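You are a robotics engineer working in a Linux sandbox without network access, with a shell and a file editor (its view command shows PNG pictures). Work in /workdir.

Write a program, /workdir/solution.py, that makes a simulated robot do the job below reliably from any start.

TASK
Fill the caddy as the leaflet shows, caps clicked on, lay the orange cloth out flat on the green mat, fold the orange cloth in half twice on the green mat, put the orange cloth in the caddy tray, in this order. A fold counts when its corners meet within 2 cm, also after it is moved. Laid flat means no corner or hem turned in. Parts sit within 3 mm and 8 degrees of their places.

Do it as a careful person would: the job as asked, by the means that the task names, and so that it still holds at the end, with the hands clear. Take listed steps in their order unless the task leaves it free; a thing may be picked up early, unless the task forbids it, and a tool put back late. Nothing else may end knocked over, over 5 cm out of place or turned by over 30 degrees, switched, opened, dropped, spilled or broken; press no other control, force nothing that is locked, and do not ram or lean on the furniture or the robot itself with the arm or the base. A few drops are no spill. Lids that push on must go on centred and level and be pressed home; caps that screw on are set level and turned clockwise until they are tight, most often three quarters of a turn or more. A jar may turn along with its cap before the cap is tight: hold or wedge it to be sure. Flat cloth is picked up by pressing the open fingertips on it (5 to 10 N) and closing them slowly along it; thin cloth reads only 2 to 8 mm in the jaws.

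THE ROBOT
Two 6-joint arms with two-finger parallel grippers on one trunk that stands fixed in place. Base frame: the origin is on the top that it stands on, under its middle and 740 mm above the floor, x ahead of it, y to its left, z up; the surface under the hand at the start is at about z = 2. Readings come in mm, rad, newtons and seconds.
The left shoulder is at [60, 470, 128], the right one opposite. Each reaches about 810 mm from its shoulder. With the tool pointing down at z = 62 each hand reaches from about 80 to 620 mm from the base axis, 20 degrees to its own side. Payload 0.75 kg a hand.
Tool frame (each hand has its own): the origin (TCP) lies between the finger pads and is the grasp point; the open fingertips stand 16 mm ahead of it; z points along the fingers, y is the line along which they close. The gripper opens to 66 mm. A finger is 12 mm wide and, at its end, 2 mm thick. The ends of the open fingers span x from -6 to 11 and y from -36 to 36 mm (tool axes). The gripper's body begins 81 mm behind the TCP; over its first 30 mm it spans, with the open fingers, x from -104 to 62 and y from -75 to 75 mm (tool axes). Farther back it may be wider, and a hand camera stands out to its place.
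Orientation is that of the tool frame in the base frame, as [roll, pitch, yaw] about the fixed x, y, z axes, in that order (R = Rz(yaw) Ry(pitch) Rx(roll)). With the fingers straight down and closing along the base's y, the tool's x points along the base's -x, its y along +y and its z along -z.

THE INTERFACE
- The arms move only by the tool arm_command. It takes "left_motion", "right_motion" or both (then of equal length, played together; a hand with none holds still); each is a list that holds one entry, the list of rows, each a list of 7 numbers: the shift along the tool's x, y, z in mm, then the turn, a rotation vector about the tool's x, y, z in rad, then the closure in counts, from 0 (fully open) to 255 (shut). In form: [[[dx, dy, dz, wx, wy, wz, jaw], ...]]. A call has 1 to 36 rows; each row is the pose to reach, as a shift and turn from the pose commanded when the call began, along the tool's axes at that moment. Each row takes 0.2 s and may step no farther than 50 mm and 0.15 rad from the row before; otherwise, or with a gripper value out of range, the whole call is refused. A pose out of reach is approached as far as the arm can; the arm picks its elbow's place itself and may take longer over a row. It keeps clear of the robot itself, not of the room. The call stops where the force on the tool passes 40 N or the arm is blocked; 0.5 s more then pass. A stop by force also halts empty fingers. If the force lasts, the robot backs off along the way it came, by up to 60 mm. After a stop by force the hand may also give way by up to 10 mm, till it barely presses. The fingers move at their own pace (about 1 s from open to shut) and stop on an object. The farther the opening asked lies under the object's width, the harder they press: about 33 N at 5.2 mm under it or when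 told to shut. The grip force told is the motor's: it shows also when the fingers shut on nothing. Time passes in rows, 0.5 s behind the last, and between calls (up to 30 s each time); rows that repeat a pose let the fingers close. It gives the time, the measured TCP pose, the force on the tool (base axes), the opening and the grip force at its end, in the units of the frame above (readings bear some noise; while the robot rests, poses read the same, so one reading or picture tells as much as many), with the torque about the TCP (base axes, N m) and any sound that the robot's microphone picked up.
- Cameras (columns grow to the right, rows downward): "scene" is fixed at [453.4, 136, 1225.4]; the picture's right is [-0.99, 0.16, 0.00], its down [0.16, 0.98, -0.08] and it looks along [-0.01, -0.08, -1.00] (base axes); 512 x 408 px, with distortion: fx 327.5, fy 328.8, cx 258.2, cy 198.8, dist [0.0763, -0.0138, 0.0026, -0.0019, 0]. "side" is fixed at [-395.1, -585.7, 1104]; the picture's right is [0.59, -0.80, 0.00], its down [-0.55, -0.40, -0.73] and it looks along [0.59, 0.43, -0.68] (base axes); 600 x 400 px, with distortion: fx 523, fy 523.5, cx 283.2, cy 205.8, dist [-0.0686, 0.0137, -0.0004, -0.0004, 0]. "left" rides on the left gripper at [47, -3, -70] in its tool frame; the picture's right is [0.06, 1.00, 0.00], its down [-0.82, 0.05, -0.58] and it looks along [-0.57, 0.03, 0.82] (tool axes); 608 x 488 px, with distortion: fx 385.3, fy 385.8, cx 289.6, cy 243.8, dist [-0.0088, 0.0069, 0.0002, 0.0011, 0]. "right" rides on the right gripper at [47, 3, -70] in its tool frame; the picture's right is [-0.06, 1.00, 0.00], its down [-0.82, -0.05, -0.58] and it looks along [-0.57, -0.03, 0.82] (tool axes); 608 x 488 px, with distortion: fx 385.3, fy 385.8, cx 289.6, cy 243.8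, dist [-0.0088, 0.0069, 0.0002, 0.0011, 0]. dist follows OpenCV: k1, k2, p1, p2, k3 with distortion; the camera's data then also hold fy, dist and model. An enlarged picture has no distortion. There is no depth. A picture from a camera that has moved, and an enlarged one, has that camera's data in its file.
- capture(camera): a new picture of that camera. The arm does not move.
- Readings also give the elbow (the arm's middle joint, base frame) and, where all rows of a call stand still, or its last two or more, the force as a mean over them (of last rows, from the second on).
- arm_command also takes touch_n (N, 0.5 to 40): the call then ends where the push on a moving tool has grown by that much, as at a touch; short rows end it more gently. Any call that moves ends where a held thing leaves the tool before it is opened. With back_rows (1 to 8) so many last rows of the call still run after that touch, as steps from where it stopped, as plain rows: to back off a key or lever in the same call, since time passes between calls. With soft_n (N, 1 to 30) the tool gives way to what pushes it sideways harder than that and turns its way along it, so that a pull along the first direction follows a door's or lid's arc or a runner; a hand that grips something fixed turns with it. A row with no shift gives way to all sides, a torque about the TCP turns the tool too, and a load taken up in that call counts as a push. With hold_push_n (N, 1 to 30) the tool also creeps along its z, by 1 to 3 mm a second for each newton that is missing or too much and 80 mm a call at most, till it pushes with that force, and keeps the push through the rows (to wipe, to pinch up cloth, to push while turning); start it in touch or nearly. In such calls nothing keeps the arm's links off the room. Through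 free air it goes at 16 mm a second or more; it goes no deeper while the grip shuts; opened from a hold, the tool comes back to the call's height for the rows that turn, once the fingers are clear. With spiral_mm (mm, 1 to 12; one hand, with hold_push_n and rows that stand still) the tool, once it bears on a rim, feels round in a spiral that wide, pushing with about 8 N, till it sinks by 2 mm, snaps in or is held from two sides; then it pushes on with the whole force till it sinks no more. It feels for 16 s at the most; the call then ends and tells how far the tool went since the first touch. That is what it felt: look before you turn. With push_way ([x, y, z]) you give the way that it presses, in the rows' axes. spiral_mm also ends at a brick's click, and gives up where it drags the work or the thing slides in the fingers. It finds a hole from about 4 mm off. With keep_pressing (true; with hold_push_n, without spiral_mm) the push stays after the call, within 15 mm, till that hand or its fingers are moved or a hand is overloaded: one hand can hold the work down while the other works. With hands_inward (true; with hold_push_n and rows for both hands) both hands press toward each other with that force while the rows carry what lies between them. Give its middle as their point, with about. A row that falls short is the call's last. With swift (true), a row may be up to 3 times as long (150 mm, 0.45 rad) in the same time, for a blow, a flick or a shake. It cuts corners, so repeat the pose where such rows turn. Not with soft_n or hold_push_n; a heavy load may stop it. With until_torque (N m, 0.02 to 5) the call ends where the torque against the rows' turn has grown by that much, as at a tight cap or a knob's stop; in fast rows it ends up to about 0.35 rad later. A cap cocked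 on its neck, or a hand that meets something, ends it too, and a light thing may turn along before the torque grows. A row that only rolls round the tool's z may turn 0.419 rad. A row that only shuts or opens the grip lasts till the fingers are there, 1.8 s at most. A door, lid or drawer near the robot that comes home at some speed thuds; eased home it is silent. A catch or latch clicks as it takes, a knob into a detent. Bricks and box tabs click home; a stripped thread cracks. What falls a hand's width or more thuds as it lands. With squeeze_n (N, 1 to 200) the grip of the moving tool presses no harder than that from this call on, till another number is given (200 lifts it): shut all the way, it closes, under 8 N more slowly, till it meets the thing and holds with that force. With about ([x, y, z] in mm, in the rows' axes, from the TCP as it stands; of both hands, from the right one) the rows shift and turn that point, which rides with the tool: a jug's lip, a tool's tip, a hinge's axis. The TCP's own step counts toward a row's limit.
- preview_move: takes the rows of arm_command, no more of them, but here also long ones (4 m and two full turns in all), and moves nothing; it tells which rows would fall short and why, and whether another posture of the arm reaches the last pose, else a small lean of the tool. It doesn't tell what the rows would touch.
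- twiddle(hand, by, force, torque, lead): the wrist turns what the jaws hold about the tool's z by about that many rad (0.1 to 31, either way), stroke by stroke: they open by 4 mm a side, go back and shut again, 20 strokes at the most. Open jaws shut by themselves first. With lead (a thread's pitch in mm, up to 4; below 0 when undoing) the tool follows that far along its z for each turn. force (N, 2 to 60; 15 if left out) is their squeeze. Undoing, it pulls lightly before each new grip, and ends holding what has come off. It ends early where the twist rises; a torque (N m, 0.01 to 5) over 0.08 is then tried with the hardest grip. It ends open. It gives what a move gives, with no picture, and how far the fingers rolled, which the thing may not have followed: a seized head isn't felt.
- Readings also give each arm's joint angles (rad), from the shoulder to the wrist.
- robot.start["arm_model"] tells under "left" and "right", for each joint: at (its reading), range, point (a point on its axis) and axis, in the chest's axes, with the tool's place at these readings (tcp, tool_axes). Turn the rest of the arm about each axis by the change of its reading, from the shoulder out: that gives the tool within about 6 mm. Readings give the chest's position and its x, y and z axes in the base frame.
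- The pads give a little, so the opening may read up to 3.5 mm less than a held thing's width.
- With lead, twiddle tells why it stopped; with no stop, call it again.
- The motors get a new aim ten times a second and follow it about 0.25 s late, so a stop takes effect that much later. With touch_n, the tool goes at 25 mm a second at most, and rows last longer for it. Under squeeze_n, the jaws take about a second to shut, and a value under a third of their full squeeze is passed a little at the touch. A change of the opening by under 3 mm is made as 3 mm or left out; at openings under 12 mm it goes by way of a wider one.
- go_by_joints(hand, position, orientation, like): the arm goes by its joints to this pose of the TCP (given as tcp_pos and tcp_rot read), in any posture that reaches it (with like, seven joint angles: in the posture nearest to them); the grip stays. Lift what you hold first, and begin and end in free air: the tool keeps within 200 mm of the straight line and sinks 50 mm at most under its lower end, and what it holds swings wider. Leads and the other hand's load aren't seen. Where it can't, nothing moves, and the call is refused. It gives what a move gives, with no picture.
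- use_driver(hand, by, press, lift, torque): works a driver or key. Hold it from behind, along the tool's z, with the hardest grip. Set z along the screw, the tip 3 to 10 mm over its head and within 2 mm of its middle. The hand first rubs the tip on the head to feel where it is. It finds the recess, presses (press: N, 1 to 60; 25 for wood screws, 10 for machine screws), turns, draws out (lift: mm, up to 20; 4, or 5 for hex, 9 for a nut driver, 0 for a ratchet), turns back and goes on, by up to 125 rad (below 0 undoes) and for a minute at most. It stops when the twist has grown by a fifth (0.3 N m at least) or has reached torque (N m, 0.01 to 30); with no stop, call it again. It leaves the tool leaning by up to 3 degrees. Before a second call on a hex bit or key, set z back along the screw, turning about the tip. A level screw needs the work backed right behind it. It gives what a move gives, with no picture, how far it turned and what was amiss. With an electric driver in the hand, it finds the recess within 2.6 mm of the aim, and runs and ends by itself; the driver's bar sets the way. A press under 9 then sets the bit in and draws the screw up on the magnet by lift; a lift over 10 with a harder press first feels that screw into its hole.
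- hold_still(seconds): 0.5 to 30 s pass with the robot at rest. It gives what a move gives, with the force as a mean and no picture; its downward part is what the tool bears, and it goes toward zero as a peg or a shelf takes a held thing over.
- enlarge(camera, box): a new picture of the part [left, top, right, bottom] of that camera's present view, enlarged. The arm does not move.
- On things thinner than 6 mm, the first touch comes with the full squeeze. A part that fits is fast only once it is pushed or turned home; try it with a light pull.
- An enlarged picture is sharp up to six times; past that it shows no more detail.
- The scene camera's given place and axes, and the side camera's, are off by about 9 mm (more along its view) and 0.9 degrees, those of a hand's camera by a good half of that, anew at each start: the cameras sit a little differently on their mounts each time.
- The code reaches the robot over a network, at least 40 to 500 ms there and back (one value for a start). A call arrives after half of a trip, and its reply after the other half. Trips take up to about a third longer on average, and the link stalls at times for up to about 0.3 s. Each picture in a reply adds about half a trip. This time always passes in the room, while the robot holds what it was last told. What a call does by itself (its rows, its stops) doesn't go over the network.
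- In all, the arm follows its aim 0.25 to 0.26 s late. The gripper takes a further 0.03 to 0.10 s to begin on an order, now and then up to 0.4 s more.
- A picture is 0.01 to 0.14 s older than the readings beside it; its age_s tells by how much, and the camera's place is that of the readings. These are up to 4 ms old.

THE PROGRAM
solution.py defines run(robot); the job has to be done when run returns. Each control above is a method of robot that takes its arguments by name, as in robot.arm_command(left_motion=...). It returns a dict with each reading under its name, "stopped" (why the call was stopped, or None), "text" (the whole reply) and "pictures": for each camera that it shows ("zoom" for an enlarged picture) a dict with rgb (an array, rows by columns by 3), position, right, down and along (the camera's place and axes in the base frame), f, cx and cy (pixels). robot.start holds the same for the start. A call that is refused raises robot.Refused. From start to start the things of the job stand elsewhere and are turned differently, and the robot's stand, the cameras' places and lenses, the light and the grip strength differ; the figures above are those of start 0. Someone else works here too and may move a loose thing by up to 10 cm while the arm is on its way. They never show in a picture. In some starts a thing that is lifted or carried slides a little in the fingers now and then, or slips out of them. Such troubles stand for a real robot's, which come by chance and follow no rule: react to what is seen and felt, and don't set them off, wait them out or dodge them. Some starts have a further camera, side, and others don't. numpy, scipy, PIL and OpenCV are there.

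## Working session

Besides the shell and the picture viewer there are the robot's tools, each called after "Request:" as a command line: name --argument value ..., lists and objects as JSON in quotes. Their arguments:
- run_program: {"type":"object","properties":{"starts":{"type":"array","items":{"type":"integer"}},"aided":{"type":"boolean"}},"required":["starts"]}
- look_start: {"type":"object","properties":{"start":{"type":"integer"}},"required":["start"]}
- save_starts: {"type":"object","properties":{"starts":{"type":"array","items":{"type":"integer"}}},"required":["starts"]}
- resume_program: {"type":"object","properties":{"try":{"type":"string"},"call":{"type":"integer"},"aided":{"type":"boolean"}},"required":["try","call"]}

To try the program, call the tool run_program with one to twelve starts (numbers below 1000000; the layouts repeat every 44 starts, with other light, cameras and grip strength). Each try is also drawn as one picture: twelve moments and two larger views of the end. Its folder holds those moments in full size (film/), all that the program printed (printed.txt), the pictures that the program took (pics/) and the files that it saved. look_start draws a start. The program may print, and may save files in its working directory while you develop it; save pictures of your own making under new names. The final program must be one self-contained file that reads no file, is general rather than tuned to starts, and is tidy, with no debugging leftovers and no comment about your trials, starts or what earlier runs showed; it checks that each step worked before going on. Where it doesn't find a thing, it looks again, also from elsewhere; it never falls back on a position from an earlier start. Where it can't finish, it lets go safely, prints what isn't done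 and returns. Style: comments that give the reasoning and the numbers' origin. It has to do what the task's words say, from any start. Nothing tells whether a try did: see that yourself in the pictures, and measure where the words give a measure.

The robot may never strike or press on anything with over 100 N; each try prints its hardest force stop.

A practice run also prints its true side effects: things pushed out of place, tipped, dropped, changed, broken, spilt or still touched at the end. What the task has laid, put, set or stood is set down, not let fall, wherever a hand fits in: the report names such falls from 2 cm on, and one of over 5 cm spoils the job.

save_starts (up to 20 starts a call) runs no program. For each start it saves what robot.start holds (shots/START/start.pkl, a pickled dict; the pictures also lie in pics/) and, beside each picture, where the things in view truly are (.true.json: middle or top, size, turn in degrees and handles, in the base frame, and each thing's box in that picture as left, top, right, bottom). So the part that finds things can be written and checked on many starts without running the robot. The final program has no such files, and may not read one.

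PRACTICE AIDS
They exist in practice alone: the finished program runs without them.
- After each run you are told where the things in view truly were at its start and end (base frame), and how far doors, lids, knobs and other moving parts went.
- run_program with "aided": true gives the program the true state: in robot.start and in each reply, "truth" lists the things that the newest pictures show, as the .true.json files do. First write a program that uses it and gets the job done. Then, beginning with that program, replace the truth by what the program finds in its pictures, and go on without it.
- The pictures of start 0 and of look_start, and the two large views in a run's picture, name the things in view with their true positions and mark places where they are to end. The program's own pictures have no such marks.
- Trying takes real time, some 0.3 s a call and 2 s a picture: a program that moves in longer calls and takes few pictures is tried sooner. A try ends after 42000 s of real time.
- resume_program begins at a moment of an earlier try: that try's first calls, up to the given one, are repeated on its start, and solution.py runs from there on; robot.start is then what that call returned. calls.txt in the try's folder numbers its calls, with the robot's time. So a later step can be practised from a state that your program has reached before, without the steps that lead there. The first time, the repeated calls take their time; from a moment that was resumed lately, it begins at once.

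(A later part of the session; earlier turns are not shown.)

```bash
cd /workdir && cat src/f_cloth.py
```

```text
# ---------------------------------------------------------------------------
# The cloth's outline on the table.
# ---------------------------------------------------------------------------

CLOTH_SIDE, CLOTH_TOP = 276.0, 3.0


def largest(mask):
    count, labels, stats, _ = cv2.connectedComponentsWithStats(mask.astype(np.uint8))
    return labels == 1 + np.argmax(stats[1:, cv2.CC_STAT_AREA]) if count > 1 else mask


def cloth_and_table(rgb):
    """Where a picture shows the cloth, and where it shows the bare mat, table or caddy."""
    smooth = cv2.GaussianBlur(rgb.astype(np.float32), (0, 0), 0.7)
    cloth = grown(orange(rgb), 1) & (smooth[..., 0] > 1.12 * smooth[..., 1])
    cloth = binary_fill_holes(cv2.morphologyEx(cloth.astype(np.uint8), cv2.MORPH_OPEN, np.ones((2, 2))))
    return cloth, grown(green(rgb) | blue(rgb), 2) & ~cloth & ~grown(robot_mask(rgb), 3)


class Vertex:
    """A point where the outline turns outward.

    A free corner of the cloth is sharp and square, with straight hems; where a fold or a crumple
    makes the vertex, it seldom is all three.  `belief` tells from 0 to 1 how much it looks free.
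    """

    def __init__(self, rim, place):
        nearest = np.argmin(length(rim - place))
        bend, middles, self.hems = min((self.sides(rim, nearest + k) for k in range(-8, 9, 2)), key=lambda s: s[0])
        steps = np.linalg.lstsq(self.hems.T * [1, -1], middles[1] - middles[0], rcond=None)[0]
        blunt = length(rim - middles[0] - steps[0] * self.hems[0]).min()
        skew = np.arcsin(np.clip(self.hems[0] @ self.hems[1], -1, 1))
        self.flaw = length([bend / 3, skew / 0.17, blunt / 3.5])
        self.place, self.belief, self.pinched = place, 1 / (1 + (self.flaw / 1.5) ** 4), False
        self.outward = unit(place - rim[(nearest + np.arange(-40, 41)) % len(rim)].mean(0))

    @staticmethod
    def sides(rim, index):
        """Lines along the rim from 5 to 32 mm on either side, and how far the rim strays from them."""
        points = rim[(index + np.outer([1, -1], np.arange(5, 32))) % len(rim)]
        middles, ways = points.mean(1), unit(points[:, 14:].mean(1) - points[:, :13].mean(1))
        return np.abs(np.cross(points - middles[:, None], ways[:, None])[..., 2]).max(1).sum(), middles, ways


class Outline:
    """The cloth's footprint, from pictures taken from several sides, in cells of 1 mm."""

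    def __init__(self, cameras, around, half=330, z=CLOTH_TOP):
        self.cameras, self.origin = cameras, at_height(np.round(around) - half, z)
        size = (2 * half + 1,) * 2
        points = self.origin + np.stack([*np.indices(size), np.zeros(size)], -1)
        self.covered, self.bare = [], []
        for camera in cameras:
            pixels = camera.project(points)
            for views, mask in zip((self.covered, self.bare), cloth_and_table(camera.rgb)):
                views.append(sample(np.pad(mask, 1).astype(np.float32), pixels + 1) > 0.5)
        # What stands high seems to lie farther off, so only what no picture shows bare is counted.
        bare = np.any(self.bare, 0)
        self.mask = largest(np.any(self.covered, 0) & ~bare & (points[..., 0] < 620))
        self.area = self.mask.sum()
        self.found = self.area > 400
        if self.found:
            self.middle = points[self.mask].mean(0)
            self.inside = distance_transform_edt(self.mask) - distance_transform_edt(~self.mask)
            contour = max(cv2.findContours(self.mask.astype(np.uint8), cv2.RETR_EXTERNAL, cv2.CHAIN_APPROX_NONE)[0], key=len)
            # So much of the rim has no bare table beside it: a finger or the picture's border cuts it.
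            self.hidden = (~grown(bare, 4)[contour[:, 0, 1], contour[:, 0, 0]]).sum()
            rim = gaussian_filter1d(self.world(contour), 1.0, axis=0, mode="wrap")
            run = np.r_[0, np.cumsum(length(np.diff(rim, axis=0)))]
            self.rim = np.stack([np.interp(np.arange(run[-1]), run, rim[:, k]) for k in range(3)], -1)
            self.hull = self.world(cv2.approxPolyDP(cv2.convexHull(contour), 5.0, True))

    def world(self, contour):
        return self.origin + np.c_[contour[:, 0, ::-1], np.zeros(len(contour))]

    def depth(self, points):
        """How far these points lie inside the footprint."""
        return sample(self.inside, (np.asarray(points) - self.origin)[..., 1::-1])

    def box(self, along):
        """The smallest rectangle around the footprint: its axes, the first one nearest to `along`, and its size."""
        angle = np.radians(cv2.minAreaRect(self.rim[:, :2].astype(np.float32))[2])
        axes = turn(Z * (bearing(along) + wrap(4 * (angle - bearing(along))) / 4))
        return axes, np.ptp(self.rim @ axes[:, :2], axis=0)

    def corners(self, along):
        """The outermost points, seen along that way: far left, far right, near right, near left."""
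        axes = self.box(along)[0]
        return np.array([self.farthest(axes @ way) for way in ([1, 1, 0], [1, -1, 0], [-1, -1, 0], [-1, 1, 0])])

    def farthest(self, way):
        return self.rim[np.argmax(self.rim @ way)]

    def edge(self, point, inward, within=30):
        """Where a line that comes in this way meets the cloth, near this point."""
        line = point + np.arange(-within, within, 0.5)[:, None] * inward
        inside = self.depth(line) > 0 if self.found else [True]
        if inside[0] or not np.any(inside):
            raise Setback("the cloth is not where it was")
        return line[np.argmax(inside)]

    def pinch_near(self, vertex, along, width, inset):
        """The spot nearest to a vertex where both fingertips, `width` apart, stand so far inside."""
        offsets = np.stack([*np.indices((61, 61)) * 2.0 - 60, np.zeros((61, 61))], -1).reshape(-1, 3)
        feet = np.array([a * width / 2 * along + b * 5 * np.cross(Z, along) for a in (-1, 1) for b in (-1, 1)])
        shortfall = np.maximum(0, inset - self.depth(vertex + offsets[:, None] + feet)).mean(1)
        return vertex + offsets[np.argmin(length(offsets) + 8 * shortfall)]


# ---------------------------------------------------------------------------
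# Hands on the cloth.  A spot is where a hand's fingertips are, with the tool's axes.
# ---------------------------------------------------------------------------

PINCH_WIDTH = 36.0
SWEEP = 12.0
DRAG_LAG = 6.0  # how far a pressed hand trails its command
HELD = 0.7  # the jaws read 2 mm or more on cloth, and 0 on nothing
HAND = np.vstack([HAND_BODY, finger_points(PINCH_WIDTH)])


def tip_of(arm):
    return arm.pose[0] + arm.pose[1] @ TIP


def drawn_back(spot, distance):
    return tip_pose(spot[0] - distance * spot[1][:, 2], spot[1])


def apart(*poses):
    """Whether the two hands have room beside each other in these poses."""
    left, right = (place + HAND @ axes.T for place, axes in poses)
    return length(poses[0][0] - poses[1][0]) > 330 or cKDTree(left).query(right)[0].min() > 18


class ClothHands:
    def __init__(self, rig):
        self.rig, self.mat = rig, rig.mat

    def note(self, *a):
        pass

    def gap(self, pose):
        """The room between a hand and the furniture, the caddy, and the parts that stand in its wells."""
        points = pose[0] + HAND @ pose[1].T
        own = self.rig.caddy.own(points)
        boxes = ((np.r_[-CADDY_HALF, 0], np.r_[CADDY_HALF, CADDY_TOP]), ((86, -82, 0), (106, 0, 84)), ((76, -6, 0), (116, 34, 51)),
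                 ((80, 52, 0), (112, 84, 99)))
        return min(room_gap(self.mat, points), *(box_gap(own, *box).min() for box in boxes))

    def hand_at(self, arm, tip, yaw, grounded=False, planning=False):
        """The pose with the fingertips at `tip`, leaning as little as reach and room ask; None if there is none.

        On the table the hand leans only about the line of its fingertips, so that both touch.
        Plans leave some reach in hand for what a closer look may change.
        """
        own = arm.heading(tip)
        for elbow, lean in itertools.product((0.72, 0.55)[:2 - planning], np.arange(0, 0.61 if grounded else 1.01, 0.05)):
            axes = tool_axes(yaw, lean * np.sign(np.cos(yaw - own))) if grounded else tool_axes(own, lean, own - yaw)
            if arm.reaches(tip_pose(tip, axes), elbow) and self.gap(tip_pose(tip, axes)) > (8 if elbow > 0.7 else 3):
                return tip_pose(tip, axes)
        return None

    def eased(self, arm, tip, axes):
        """The pose with the fingertips at `tip`, leant away from the shoulder where the reach asks for it."""
        poses = [tip_pose(tip, turn(np.cross(level(arm.heading(tip)), Z) * lean) @ axes) for lean in np.arange(0, 0.71, 0.05)]
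        return next((pose for pose in poses if arm.reaches(pose, 0.7)), poses[-1])

    def facing(self, arm, tip, axes):
        """A pose 100 mm from the spot, with that in the camera's view."""
        poses = [drawn_back((tip, turn(np.cross(level(arm.heading(tip)), Z) * lean) @ axes), 100) for lean in np.arange(0, 0.71, 0.05)]
        return next((pose for pose in poses if arm.reaches(pose, 0.7)), poses[-1])

    def look(self, around):
        """The cloth's outline, seen by both hands from above, and by turned hands too if fingers hide a part."""
        rig, cameras = self.rig, []
        for spin in (0, 0.7, -0.7):
            views = {}
            for arm in rig.arms:
                poses = (rig.view_of(arm, around, 0, lean, spin, 470, 0.15) for lean in np.arange(0.0, 0.9, 0.1))
                views[arm] = next((pose for pose in poses if arm.reaches(pose, 0.6)), rig.home(arm))
            rig.swing(views, jaws={arm: 0 for arm in rig.arms})
            cameras += [rig.look(arm) for arm in rig.arms]
            outline = Outline(cameras, around)
            if not outline.found or outline.hidden < 8:
                break
        return outline

    def find(self, around):
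        """Looks for the cloth there, and then all over the table."""
        for place in [around] + [self.mat.world([x, y, 0]) for x, y in ((0, -330), (0, 0), (-120, -200), (-50, 250))]:
            outline = self.look(place)
            if outline.found and length(outline.middle - place) > 120:
                outline = self.look(outline.middle)
            if outline.area > 6000:
                return outline
        raise Trouble("the cloth was not found")

    def hover(self, poses):
        """Brings these hands to their poses, and any other one out of their way."""
        rig = self.rig
        if len(poses) == 1:
            rig.swing({arm: poses.get(arm) or rig.home(arm) for arm in rig.arms})
            return
        # The hands turn while they are well apart, and then come in straight.
        wide = {}
        for arm, (place, axes) in poses.items():
            options = [(place + share * unit(rig.home(arm)[0] - place), axes) for share in (90, 60, 30)]
            wide[arm] = next((pose for pose in options if arm.reaches(pose) and self.gap(pose) > 7), poses[arm])
        rig.swing({arm: rig.home(arm) for arm in rig.arms})
        rig.swing(wide)
        rig.move({arm: [pose] for arm, pose in poses.items()})

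    def pressing(self, arms, force):
        """Options for a call that presses straight down.  Two hands can only press along their fingers."""
        return dict(hold_push_n=force, **({"push_way": (arms[0].aim[1].T @ -Z).tolist()} if len(arms) == 1 else {}))

    def touch(self, spots, width, force):
        """Sets the fingertips on the cloth, so far apart."""
        rig, arms = self.rig, list(spots)
        rig.move({arm: [tip_pose(tip + 30 * Z, axes)] for arm, (tip, axes) in spots.items()},
                 jaws={arm: jaw_for(width) for arm in arms})
        rig.settle(arms, 1.5, 2)
        rig.move({arm: [tip_pose(tip + 4 * Z, axes)] for arm, (tip, axes) in spots.items()}, speed=60, free=False)
        rig.stay({arm: arm.jaw for arm in arms}, rows=3, **self.pressing(arms, force))

    def slide(self, orders, force, lag=DRAG_LAG):
        """Each hand shifts along the table in step with its slowly working fingers; orders are (shift, jaw)."""
        rows = {}
        for arm, (shift, jaw) in orders.items():
            before, arm.jaw = jaw_for(arm.width), jaw
            shares = (jaw_steps(arm, 6) - before) / (jaw - before) if abs(jaw - before) > 20 else np.linspace(0, 1, 7)[1:]
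            ahead = lag * shift / max(length(shift), 1)
            rows[arm] = [tuple((place + ahead + share * shift, axes) for place, axes in (arm.reading, arm.aim)) for share in shares]
        self.rig.send(rows, gradually=True, **(self.pressing(list(orders), force) if force else {}))
        for arm in orders:
            arm.goal, arm.target = arm.q, None

    def pinch(self, spots, width):
        """Gathers a ridge between the pressed fingertips; returns the hands that missed."""
        self.touch(spots, width, 7)
        self.slide({arm: (0 * Z, SHUT) for arm in spots}, 7)
        self.note("pinch")
        return [arm for arm in spots if arm.width < HELD]

    def lift(self, arms, height):
        for arm in arms:
            arm.target = None
        self.rig.move({arm: [self.eased(arm, tip_of(arm) + height * Z, arm.pose[1])] for arm in arms}, speed=120, free=False)
        for arm in arms:
            self.rig.fix_aim(arm)

    def let_go(self):
        """Sets down what a hand still holds of the cloth, and takes both hands away."""
        rig = self.rig
        holding = [arm for arm in rig.arms if arm.jaw == SHUT and arm.width > HELD and tip_of(arm)[2] > 30]
        if holding:
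            paths = {}
            for arm in holding:
                # It is put down where it hangs if that is over the mat, or else at the mat's nearest part.
                place = self.mat.world(np.clip(self.mat.own(tip_of(arm)), (-140, -200, 0), (110, 120, 0)))
                paths[arm] = [self.eased(arm, at_height(place, z), arm.pose[1]) for z in (max(tip_of(arm)[2], 60), 25)]
                arm.target = None
            rig.move(paths, speed=120, free=False)
        rig.stay({arm: jaw_for(max(arm.width, 30)) for arm in rig.arms}, rows=2)
        rig.go_home(rig.arms)


# ---------------------------------------------------------------------------
# Laying the cloth out flat.
#
# Hung from anywhere, a cloth has a corner lowest.  So a heap is trailed out by one hand, which
# bares a corner.  Then both hands lift the two likeliest corners, draw them apart and lay the cloth
# down again, until they have had two neighbours.  The last wrinkles are wiped out.
# ---------------------------------------------------------------------------

class Pinch:
    """One fingertip stays at `anchor`, and the other comes to it from `anchor + PINCH_WIDTH * out`."""

    def __init__(self, hands, arm, anchor, out, yaw, vertex):
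        self.hands, self.arm, self.anchor, self.out, self.yaw, self.vertex = hands, arm, anchor, out, yaw, vertex
        self.beyond, self.planned_only = vertex.place - anchor, True

    def moved(self, anchor, angle=0.0):
        other = copy.copy(self)
        other.anchor, other.yaw = anchor, self.yaw + angle
< truncated lines 289-320 >
        for twist in (0, 0.25, -0.25, 0.5, -0.5, 0.75, -0.75):
            along = turn(Z * twist) @ out
            anchor = outline.pinch_near(vertex.place, along, PINCH_WIDTH, 7) - along * PINCH_WIDTH / 2
            pinch = Pinch(self, arm, anchor, along, own + wrap(2 * (bearing(along) + np.pi / 2 - own)) / 2, vertex)
            if pinch.open_pose(0) and pinch.open_pose(110, False) and pinch.pose(0, True) and pinch.pose(40):
                return pinch
        return None

    def take(self, outline, pinches):
        """Each hand pinches up its vertex, after a look from close by; one that misses tries farther in."""
        rig, cameras = self.rig, outline.cameras
        self.hover({p.arm: p.open_pose(110, False) for p in pinches})
        for inset in (7, 11, 16):
            spots = {}
            for p in pinches:
                close = Outline(cameras + [rig.picture(p.arm)], p.vertex.place, 110)
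                near = close.rim[length(close.rim - p.vertex.place) < (20 if cameras else 50)] if close.found else []
                if not len(near):
                    raise Setback("the cloth is not where it was")
                vertex = near[np.argmax(near @ p.vertex.outward)]
                middle = close.pinch_near(vertex, p.out, PINCH_WIDTH, inset)
                p.anchor = middle - p.out * PINCH_WIDTH / 2
                p.beyond, p.planned_only = vertex - p.anchor, False
                spots[p.arm] = (middle, needed(p.open_pose())[1])
            self.touch(spots, PINCH_WIDTH, 6)
            self.slide({p.arm: (-PINCH_WIDTH / 2 * p.out, SHUT) for p in pinches}, 6)
            self.note("shut")
            pinches, cameras = [p for p in pinches if p.arm.width < HELD], []
            if not pinches:
                return
            self.lift([p.arm for p in pinches], 35)
            rig.move({p.arm: [needed(p.open_pose(110, False))] for p in pinches}, jaws={p.arm: 0 for p in pinches})
        raise Setback("the pinch missed the cloth")

    def release(self, pinches, lead):
        """Sets the pinches down and undoes them: pressed fingers that open spread the ridge flat again.

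        They come down moving inward, which brushes the tip that hangs out of them outward.
        """
        arms = [p.arm for p in pinches]
        self.rig.move({p.arm: [needed(p.moved(p.anchor - SWEEP * p.out).pose(4, True))] for p in pinches}, speed=40, free=False)
        self.rig.stay({arm: SHUT for arm in arms}, rows=2, **self.pressing(arms, 4))
        self.slide({p.arm: ((PINCH_WIDTH / 2 + SWEEP) * p.out, jaw_for(PINCH_WIDTH + 3)) for p in pinches}, 4)
        self.note("open")
        self.lift(arms, 110)
        self.released, self.led, self.tried = pinches, lead, []

    def trail_path(self, pinch):
        """Up to where the cloth hangs free, and down at a flat angle; the vertex is turned to lead."""
        end, angle = self.spot + 105 * self.left_way - 40 * X, wrap(bearing(self.left_way) - bearing(pinch.vertex.outward))
        start = end - 490 * self.left_way
        stages = [(pinch.anchor, 40, 0), ((pinch.anchor + start) / 2, 220, 0.3), (start, 385, 1), (start + 150 * self.left_way, 300, 1),
                  (end - 50 * self.left_way, 30, 1), (end, 24, 1)]
        needed(pinch.moved(end, angle).open_pose() and pinch.moved(end, angle).open_pose(110, False))
        return [needed(pinch.moved(place, angle * share).pose(height)) for place, height, share in stages], pinch.moved(end, angle)

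    def trail(self, outline, vertices):
        """The right hand hangs the cloth from one vertex and trails it out across the mat."""
        arm = self.rig.right
        for vertex in sorted(vertices, key=lambda v: -v.belief - length(v.place - outline.middle) / 200):
            angle = wrap(bearing(self.left_way) - bearing(vertex.outward))
            for pinch in filter(None, (self.plan_pinch(arm, outline, vertex, turn(Z * aside) @ vertex.outward, angle)
                                       for aside in (0, 0.79, -0.79, 1.57))):
                try:
                    self.trail_path(pinch)
                except Setback:
                    continue
                self.note("trail", outline, [vertex])
                self.tried.append(vertex.place)
                self.take(outline, [pinch])
                path, end = self.trail_path(pinch)
                self.rig.move({arm: path[:3]}, speed=160, turning=0.9, rest=2, free=False)
                self.rig.move({arm: path[3:]}, speed=170, free=False)
                return self.release([end], self.left_way)
        raise Trouble("the cloth lies out of reach")

    def lay_paths(self, outline, pinches, span):
        """Both hands' paths up to where the cloth hangs, out to `span`, and down to where it lies."""
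        line, middle = pinches[0].anchor - pinches[1].anchor, (pinches[0].anchor + pinches[1].anchor) / 2
        angle = wrap(bearing(self.left_way) - bearing(line))
        # The hands lead and the cloth follows them, with the same face up as before.
        lead = self.along * np.sign((middle - outline.middle) @ np.cross(line, Z))
        left, right = (turn(Z * angle) @ p.beyond for p in pinches)
        # Held by opposite corners, the cloth hangs as a triangle three quarters as long.
        scale = 0.75 if span + (left - right) @ self.left_way > 330 else 1.0
        # The hands use all the room between the easel and the robot.  The left one keeps to its
        # place beside the caddy, however far the right one goes out.
        start = self.spot - 200 * lead + (CLOTH_SIDE / 2 - left @ self.left_way) * self.left_way
        end = start + (scale * 372 - max(0, (left + right) @ lead / 2)) * lead

        def held(left, share, distance):
            places = left, left - distance * turn(Z * angle * share) @ unit(line)
            return [p.moved(place, angle * share) for p, place in zip(pinches, places)]

        stages = []
        for share in np.linspace(0, 1, 5):
            place = middle + (start - length(line) / 2 * self.left_way - middle) * share + turn(Z * angle * share) @ line / 2
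            stages.append((held(place, share, length(line)), min(305, 45 + 400 * share)))
        # The hem touches down with the hands at about 250 mm.  A flat descent there keeps it from turning under.
        stages += [(held(place, 1, span), height) for place, height in
                   ((start, 305), (start + 30 * scale * lead, 268 * scale), (start + 140 * scale * lead, 195 * scale), (end - 45 * lead, 30), (end, 24))]
        poses = [[needed(p.pose(height)) for p in pair] for pair, height in stages]
        if pinches[0].planned_only:
            needed(all(apart(*pair) for pair in poses) and all(p.open_pose() for p in stages[-1][0]))
        return dict(zip(self.rig.arms, map(list, zip(*poses)))), stages[-1][0], lead

    def plan_lay(self, outline, vertices):
        """Pinches at the two vertices most like corners, and best like neighbours, that the hands can manage."""
        offers = []
        for pair in itertools.permutations(vertices, 2):
            line = pair[0].place - pair[1].place
            angle = wrap(bearing(self.left_way) - bearing(line))
            if 175 < length(line) < 410 and abs(angle) < 1.9:
                aside = (outline.rim - pair[0].place) @ np.cross(Z, unit(line))
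                # A corner's hem leads to its neighbour, and little cloth lies beyond the line between them.
                hem = max(v.belief * np.exp(-(1 - (v.hems @ unit(way)).max()) / 0.045) for v, way in zip(pair, (-line, line)))
                offers.append((200 * np.sqrt((pair[0].belief + 0.02) * (pair[1].belief + 0.02)) + 40 * hem
                               - 0.5 * min(aside.max(), -aside.min()) - 0.2 * abs(length(line) - 270) - 15 * abs(angle)
                               - 150 * (pair[0].pinched and pair[1].pinched), pair, unit(line), angle))
        for worth, pair, line, angle in sorted(offers, key=lambda offer: -offer[0])[:8]:
            across = np.cross(Z, line) * np.sign((pair[0].place - outline.middle) @ np.cross(Z, line))
            pinches = [self.plan_pinch(arm, outline, vertex, across if self.variant and across @ vertex.outward > 0.45 else vertex.outward, angle)
                       for arm, vertex in zip(self.rig.arms, pair)]
            try:
                needed(all(pinches) and all(apart(*poses) for poses in itertools.product(
                    *((p.open_pose(), p.pose(0, True), p.open_pose(110, False)) for p in pinches))))
                self.lay_paths(outline, pinches, max(195, length(pinches[0].anchor - pinches[1].anchor)))
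            except Setback:
                continue
            self.note("pair %.0f" % worth, outline, pair)
            return pinches
        return None

    def lay(self, outline, pinches):
        rig = self.rig
        self.tried += [p.vertex.place for p in pinches]
        self.take(outline, pinches)
        asked = length(pinches[0].anchor - pinches[1].anchor)
        paths, ends, lead = self.lay_paths(outline, pinches, max(195, asked))
        rig.move({arm: path[:5] for arm, path in paths.items()}, speed=160, turning=0.8, rest=1, free=False)
        # The right hand steps outward until the hands no longer get apart: then the cloth is taut.
        span = first = length(tip_of(rig.left) - tip_of(rig.right))
        while asked < 295:
            asked += 15
            rig.move({rig.right: [self.lay_paths(outline, pinches, asked)[0][rig.right][5]]}, free=False)
            before, span = span, length(tip_of(rig.left) - tip_of(rig.right))
            if span - before < 8:
                break
        self.note("taut %.0f from %.0f asked %.0f F%.0f" % (span, first, asked, rig.right.force[1] - rig.left.force[1]))
        paths, ends, lead = self.lay_paths(outline, pinches, span + 2)
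        rig.move({arm: path[6:] for arm, path in paths.items()}, speed=140, free=False)
        self.note("laid")
        self.release(ends, lead)

    def stroke(self, outline, sign, least):
        """Presses on both far corners (sign 1) or both near ones, and draws them to their places, or beyond.

        That straightens their hem and the sides, and unrolls what is turned under at the other end.
        """
        rig, out = self.rig, sign * self.along
        corners = outline.corners(X)[[0, 1] if sign > 0 else [3, 2]]
        shifts = self.spot + CLOTH_SIDE / 2 * (out + np.outer([1, -1], self.left_way)) - corners
        shifts += out * max(0, least - (shifts @ out).mean())
        # Cloth can only be drawn: what the hands have in common sideways must not outweigh the pull.
        common, pull = shifts.mean(0) @ self.left_way, (shifts @ out).mean()
        shifts -= (common - np.clip(common, -pull / 2, pull / 2)) * self.left_way
        spots = {}
        for arm, corner, shift in zip(rig.arms, corners, shifts):
            options = []
            for spin in np.arange(-2.8, 2.81, 0.4):
                yaw = arm.heading(corner) + spin
                tip = outline.pinch_near(corner, level(yaw + np.pi / 2), 14, 8)
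                poses = [self.hand_at(arm, tip + step, yaw, True) for step in (0 * Z, 1.2 * shift, 70 * Z)]
                if all(poses) and self.gap(tip_pose(tip, poses[1][1])) > 5:
                    options.append((max(pose[1][2, 2] for pose in poses) + 0.02 * abs(spin), tip, poses[1][1]))
            spots[arm] = min(needed(options), key=lambda option: option[0])[1:]
        self.hover({arm: self.eased(arm, tip + 80 * Z, axes) for arm, (tip, axes) in spots.items()})
        self.touch(spots, 14, 4)
        self.slide({arm: (shift, arm.jaw) for arm, shift in zip(rig.arms, shifts)}, 4)
        self.note("stroked %s" % shifts[:, :2].round().tolist())
        self.lift(rig.arms, 110)

    def vertices(self, outline):
        """The outline's vertices, with what is known of them from the last move."""
        vertices = [Vertex(outline.rim, place) for place in outline.hull]
        if self.led is not None:
            last = min(vertices, key=lambda v: v.place @ self.led)
            last.belief = max(last.belief, 0.7)
        for p in self.released:
            distances = [length(v.place - p.anchor - PINCH_WIDTH * p.out) for v in vertices]
            if min(distances) < 55:
                vertex = vertices[np.argmin(distances)]
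                vertex.belief, vertex.pinched = max(vertex.belief, 0.7 * p.vertex.belief), True
        for vertex in vertices:
            vertex.belief *= 0.3 ** sum(length(vertex.place - place) < 25 for place in self.tried)
        return vertices

    def is_flat(self, outline):
        """Four clean corners in their places on the mat, with straight hems and the whole cloth between them."""
        corners = outline.corners(X)
        sides = length(corners - np.roll(corners, 1, 0))
        flaws = [Vertex(outline.rim, corner).flaw for corner in corners]
        off = np.abs(self.mat.own(corners) - self.mat.own(self.spot))[:, :2] - CLOTH_SIDE / 2
        self.note("square %.3f sides %s flaws %s off %.0f hidden %d" % (outline.area / CLOTH_SIDE ** 2, sides.round(), np.round(flaws, 1), np.abs(off).max(), outline.hidden))
        return (outline.area > 0.955 * CLOTH_SIDE ** 2 and sides.min() > CLOTH_SIDE - 9 and max(flaws) < 1.9
                and np.abs(off).max() < 22 and np.all(np.abs(self.mat.own(corners)[:, :2]) < MAT_HALF))

    def flatten(self, around):
        """Returns the outline of the cloth, flat on the mat."""
        strokes = lays = sign = 0
        self.released, self.led, self.tried = [], None, []
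        for _ in range(self.rounds):
            outline = self.find(around)
            around = outline.middle
            if self.is_flat(outline):
                return outline
            try:
                if outline.area > 0.85 * CLOTH_SIDE ** 2 and length(around - self.spot) < 75 and strokes < 4:
                    # The ends take turns, and the first is the one that has farther to go.
                    sign = -sign if strokes else np.sign((self.spot - around) @ self.along)
                    others = outline.corners(X)[[2, 3] if sign > 0 else [0, 1]]
                    strokes, self.released, self.led = strokes + 1, [], None
                    self.note("smooth", outline)
                    self.stroke(outline, sign, 36 if max(Vertex(outline.rim, c).flaw for c in others) > 1.9 else 8)
                    continue
                vertices = self.vertices(outline)
                pinches = outline.area > 22000 and lays < 6 and self.plan_lay(outline, vertices)
                strokes, lays = 0, lays + 1 if pinches else 0
                if pinches:
                    self.lay(outline, pinches)
                else:
                    self.trail(outline, vertices)
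                around = self.spot
            except Setback as setback:
                self.note("setback %s" % setback)
                self.let_go()
        raise Trouble("the cloth could not be laid flat")
```

```bash
cd /workdir && sed -n 283,322p src/f_cloth.py; cat src/g_fold.py
```

```text
        self.hands, self.arm, self.anchor, self.out, self.yaw, self.vertex = hands, arm, anchor, out, yaw, vertex
        self.beyond, self.planned_only = vertex.place - anchor, True

    def moved(self, anchor, angle=0.0):
        other = copy.copy(self)
        other.anchor, other.yaw = anchor, self.yaw + angle
        other.out, other.beyond = turn(Z * angle) @ self.out, turn(Z * angle) @ self.beyond
        return other

    def open_pose(self, height=0.0, grounded=True):
        tip = self.anchor + self.out * PINCH_WIDTH / 2 + Z * height
        return self.hands.hand_at(self.arm, tip, self.yaw, grounded, self.planned_only)

    def pose(self, height=0.0, grounded=False):
        return self.hands.hand_at(self.arm, self.anchor + Z * height, self.yaw, grounded, self.planned_only)


def needed(pose):
    if not pose:
        raise Setback("a hand has no room there")
    return pose


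class Flattening(ClothHands):
    def __init__(self, rig):
        super().__init__(rig)
        # The cloth is laid toward the robot, and as near to its middle line as the mat allows.
        self.spot = self.mat.world([-20, min(-55 - self.mat.place[1], 58), CLOTH_TOP])
        self.along, self.left_way = self.mat.axes[:, 0], self.mat.axes[:, 1]
        # The pinches last let go of, the way that they led the cloth, and vertices tried in vain since.
        self.released, self.led, self.tried = [], None, []

    def plan_pinch(self, arm, outline, vertex, out, angle=0.0):
        """The fingers close along `out`, or as near to that as there is room.

        Of the two yaws that do so, the hand takes the one that suits a later turn by `angle`.
        """
        own = arm.heading(vertex.place) - angle / 2
        for twist in (0, 0.25, -0.25, 0.5, -0.5, 0.75, -0.75):
            along = turn(Z * twist) @ out


# ---------------------------------------------------------------------------
# Folding the cloth and putting it away.
#
# A cloth that hangs from the line of its fold has its halves level by their own weight, so the
# first fold is made by lifting it there and laying it down from its hems.  A pinch from above takes
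# only the top layer of two; so for the second fold one hand raises the near end by the fold that
# it still holds, the other gets a finger under both corners, and they turn that end over like a page.
# ---------------------------------------------------------------------------

FLAT_LEAN = 1.0  # with the jaws wide open, the gripper's body then just clears the table


def upper_side(axes):
    """The way from the lower finger to the upper one."""
    return axes[:, 1] * np.sign(axes[2, 1])


def lower_finger_at(point, axes, width):
    return tip_pose(point + (width / 2 + 1) * upper_side(axes), axes)


def lower_finger_of(arm):
    return tip_of(arm) - (arm.width / 2 + 1) * upper_side(arm.pose[1])


class Folding(Flattening):
    def __init__(self, rig):
        super().__init__(rig)
        # Folded once, the cloth lies along the mat's x, where each arm reaches both its ends.
        self.middle = self.mat.world([-29, min(-90 - self.mat.place[1], 10), CLOTH_TOP])

    def trim(self, arms, within=2.5):
        """Shifts the commands by what the tools lack of their targets; unlike settle() it learns nothing from that."""
        for _ in range(3):
            rows = {arm: [(arm.forward(arm.goal), arm.aim)] for arm in arms if length(arm.pose[0] - arm.target[0]) > within}
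            if not rows:
                return
            for arm in rows:
                arm.aim = (arm.aim[0] + 0.8 * (arm.pose[0] - arm.target[0]), arm.aim[1])
            self.rig.send(rows)

    def shift_and_grip(self, orders):
        """Each hand works its fingers evenly while it goes to a pose; orders are (pose, jaw)."""
        rows = {}
        for arm, (pose, arm.jaw) in orders.items():
            plan = self.rig.rows_for(arm, [between(arm.target or arm.pose, pose, share) for share in np.linspace(0.2, 1, 6)])
            rows[arm], arm.target = [(arm.forward(q), arm.command_for(q)) for q in plan], pose
        self.rig.send(rows, gradually=True)

    def trailing(self, arm, tip, axes, tilt):
        """The pose with the fingers tilted toward the cloth that trails to the right, as far as they can be."""
        for angle in np.arange(tilt, -0.01, -0.05):
            pose = tip_pose(tip, turn(-self.along * angle) @ axes)
            if arm.reaches(pose, 0.7):
                return pose
        return self.eased(arm, tip, turn(-self.along * tilt * (arm is self.rig.left)) @ axes)

    def fold_first(self, outline):
        """Returns the outline of the cloth folded once.  The left hand still holds the fold's near end."""
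        rig, right = self.rig, self.rig.right
        far_left, far_right, near_right, near_left = outline.corners(X)
        near, far = (near_left + near_right) / 2, (far_left + far_right) / 2
        line = unit(far - near)
        spots = {}
        for arm, end, inward in zip(rig.arms, (near, far), (line, -line)):
            tip = outline.edge(end, inward) + 11 * inward
            spots[arm] = tip, needed(self.hand_at(arm, tip, bearing(-line), True))[1]
        self.hover({arm: self.facing(arm, *spot) for arm, spot in spots.items()})
        for arm, inward in zip(rig.arms, (line, -line)):
            # The close look tells how far the hem is; where its middle is, the corners told better.
            tip, axes = spots[arm]
            spots[arm] = Outline([rig.picture(arm)], tip, 120).edge(tip - 11 * inward, inward, 14) + 11 * inward, axes
        missed = rig.arms
        for width in (33, 39, 45):
            missed = self.pinch({arm: spots[arm] for arm in missed}, width)
            if not missed:
                break
            self.lift(missed, 35)
        else:
            raise Setback("the pinch missed the cloth")
        self.lift(rig.arms, 45)
        middle, span = (spots[right][0] + spots[rig.left][0]) / 2, length(spots[right][0] - spots[rig.left][0])
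        end, angle = self.middle + 55 * self.left_way, wrap(bearing(self.along) - bearing(line))

        def go(steps, **options):
            rig.move({arm: [self.trailing(arm, at_height(place, z) + side * span / 2 * turn(Z * angle * share) @ line,
                                          tool_axes(bearing(-line) + angle * share), tilt) for place, z, share, tilt in steps]
                      for arm, side in zip(rig.arms, (-1, 1))}, speed=105, free=False, **options)

        # The hems touch down with the hands at 125 mm.  They are brought in at a glancing angle and
        # then drawn along, so that no corner stays turned under.
        reach = (end[1] + 262)
        steps = [(end - back * self.left_way, z, 1, tilt) for back, z, tilt in
                 ((reach, 158, 0.4), (reach - 18, 133, 0.45), (reach - 62, 110, 0.5), (reach - 165, 30, 0.6), (0, 15, 0.6))]
        go([(middle + 0.15 * (steps[0][0] - middle), 160, 0, 0), ((middle + steps[0][0]) / 2, 165, 0.5, 0.2), steps[0]], rest=3)
        self.note("hang")
        go(steps[1:])
        self.note("laid")
        place, axes = right.pose
        right.target = None
        self.shift_and_grip({right: ((place + 12 * self.left_way, axes), jaw_for(30))})
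        self.lift([right], 110)
        views = (rig.view_of(right, self.middle, 0, lean, 0, 420, 0.15) for lean in np.arange(0, 0.9, 0.1))
        rig.swing({right: next(pose for pose in views if right.reaches(pose, 0.6))}, jaws={right: 0})
        return Outline([rig.look(right)], self.middle)

    def fold_second(self, outline):
        rig, left, right = self.rig, self.rig.left, self.rig.right
        _, far_corner, near_corner, _ = outline.corners(X)
        along = unit(far_corner - near_corner)
        inward = np.cross(Z, along)
        # The raised end comes forward by so much that it doesn't draw the rest along, and toward the
        # corners by so much that its hem stays all but taut.
        fold_start, fold_axes = at_height(tip_of(left) - 18 * inward + 22 * along, 70), left.pose[1]
        left.target = None
        rig.move({left: [tip_pose(fold_start, fold_axes)]}, speed=60, free=False)
        self.trim([left], 5)
        outline = Outline([rig.picture(right)], self.middle)
        far_fold, far_corner, near_corner = (outline.farthest(way) for way in (along + inward, along - inward, -along - inward))
        self.shot("lifted %s" % np.round([far_fold[:2], far_corner[:2], near_corner[:2]]).tolist())
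        # The right hand leans away from the left one throughout: a turn in the cloth's plane would warp it.
        upright = turn(along * 0.42) @ tool_axes(bearing(along), 0, -np.pi / 2)
        flat = turn(-inward * FLAT_LEAN) @ upright

        def finger(depth, aside, z):
            return lower_finger_at(at_height(near_corner + depth * along + aside * inward, z), flat, FULL_WIDTH)

        rig.swing({right: finger(-35, -50, 70)}, jaws={right: 0})
        rig.move({right: [finger(-25, 10, 25), finger(-8, 58, 8)]}, speed=110)
        self.trim([right])
        self.shot("before", right)
        for pose in (finger(20, 58, 6), finger(20, 30, 6)):
            rig.move({right: [pose]}, speed=50, free=False)
            self.trim([right])
            self.shot("slid", right)
        corner_start = at_height(near_corner + 20 * along + 28 * inward, 16)
        self.shift_and_grip({right: (tip_pose(corner_start, flat), SHUT)})
        self.shot("clamped", right)
        if right.width < HELD:
            raise Setback("the fingers missed the corners")
        held = tip_of(right) - near_corner
        fold_end = at_height(far_fold - 13 * along - 17 * inward, 20)
        corner_end = at_height(far_corner - (held @ along - 4) * along + (held @ inward - 3) * inward, 15)
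        paths = {left: [], right: []}
        for share in np.linspace(0, 1, 11)[1:]:
            rise, turned = np.sin(np.pi * share), min(1, 1.6 * share)
            paths[left].append(self.eased(left, fold_start + share * (fold_end - fold_start) + rise * (62 * Z + 12 * inward),
                                          fold_axes @ turn(-Z * np.pi * turned)))
            axes = turn(inward * FLAT_LEAN * min(1, 1.3 * share)) @ flat
            paths[right].append(self.eased(right, corner_start + share * (corner_end - corner_start) + rise * 82 * Z, axes))
        rig.move(paths, speed=90, turning=0.8, free=False)
        self.trim(rig.arms, 3)
        self.shot("over %s" % np.round([fold_end[:2], corner_end[:2]]).tolist(), right, left)
        if min(left.width, right.width) < HELD:
            raise Setback("the cloth slipped out")
        # The left hand's lower finger stays between the layers while it opens.  The right hand's
        # near finger stays too, and then strokes the corners down, which stand up in front of it.
        fold_axes, stroking = left.target[1], turn(-inward * 0.2) @ right.target[1]
        self.shift_and_grip({left: (lower_finger_at(fold_end, fold_axes, 22), jaw_for(22)),
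                             right: (lower_finger_at(corner_end, stroking, 36), jaw_for(36))})
        self.shot("open", right)
        rig.move({left: [lower_finger_at(fold_end + step, fold_axes, 22) for step in (24 * inward + 8 * Z, 40 * inward + 70 * Z)],
                  right: [lower_finger_at(corner_end + 22 * along - 14 * inward + z * Z, stroking, 36) for z in (0, 90)]},
                 speed=60, free=False)
        self.shot("off", right)
        for arm in rig.arms:
            rig.fix_aim(arm)

    def is_folded(self, outline, size):
        """Whether the outline is a full rectangle of this size; a layer that is off would make it larger."""
        measured = outline.box(X)[1]
        self.note("box %s fill %.3f hidden %d" % (measured.round(), outline.area / measured.prod(), outline.hidden), outline)
        return np.all(np.abs(measured - size) < self.fold_slack) and outline.area > 0.8 * measured.prod()

    def carry(self, outline):
        """The left hand takes the second fold, which ties all layers together, and tows the cloth into the tray."""
        rig, arm, caddy = self.rig, self.rig.left, self.rig.caddy
        _, _, near_right, near_left = outline.corners(X)
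        tail = outline.box(X)[0][:, 0]

        def hand(tail):
            """The fingers close across the fold, the outer one lower.  For the reach's sake they lean along it too."""
            return turn(Z * bearing(tail)) @ turn(-Y * 0.45) @ turn(-X * 0.35 * tail[0] ** 2) @ tool_axes(np.pi / 2)

        edge = outline.edge((near_right + near_left) / 2, tail)
        for depth in (26, 32, 38):
            self.hover({arm: drawn_back((edge, hand(tail)), 110)})
            edge = Outline([rig.picture(arm)], edge, 120).edge(edge, tail, 20)
            # The outer finger slides on the mat, and pushes the edge up against the inner one, which stays.
            self.touch({arm: (edge + (depth - 8) / 2 * tail + 8 * Z, hand(tail))}, (depth + 8) / 0.9, 4)
            self.shot("down", arm)
            self.slide({arm: ((depth + 8) / 2 * tail, SHUT)}, 4, 11)
            if arm.width > HELD:
                break
            self.lift([arm], 35)
        else:
            raise Setback("the pinch missed the cloth")
        self.shot("pinched", arm)
        self.lift([arm], 10)
        way, tray = caddy.axes[:, 1], caddy.world(TRAY_MIDDLE)
        route = [tip_of(arm)] + [at_height(tray + ahead * way + aside * X, z) for ahead, aside, z in
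                                 (((edge - tray) @ way + 25, -30, 18), (-190, -16, 20), (-125, -8, 46), (-70, -5, 46), (20, -5, 32), (58, -12, 14))]
        path = []
        for start, end in zip(route, route[1:]):
            count = 1 + int(length(end - start) / 25)
            for k in range(count):
                # The hand turns as the cloth does, which follows it like a trailer 200 mm long.
                tail = unit(at_height(200 * tail - (end - start) / count, 0))
                path.append(tip_pose(start + (k + 1) / count * (end - start), hand(tail)))
        rig.move({arm: path}, speed=100, free=False)
        self.trim([arm], 4)
        self.shot("in", arm)
        rig.stay({arm: jaw_for(30)}, rows=3)
        rig.move({arm: [raised(path[-1], 40), raised(path[-1], 130)]}, speed=80, free=False)
        self.shot("off", arm)
        rig.fix_aim(arm)

    def fold(self, around):
        """Returns the outline of the cloth, folded twice.  A fold that came out badly is laid flat again."""
        for _ in range(self.fold_tries):
            outline = self.flatten(around)
            self.note("flat", outline)
            around = self.middle
            try:
                outline = self.fold_first(outline)
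                if self.is_folded(outline, (CLOTH_SIDE, CLOTH_SIDE / 2)):
                    self.fold_second(outline)
                    outline = self.find(around + 69 * X)
                    if self.is_folded(outline, CLOTH_SIDE / 2):
                        return outline
            except Setback as setback:
                self.note("setback %s" % setback)
            self.let_go()
        raise Trouble("the cloth could not be folded neatly")
```

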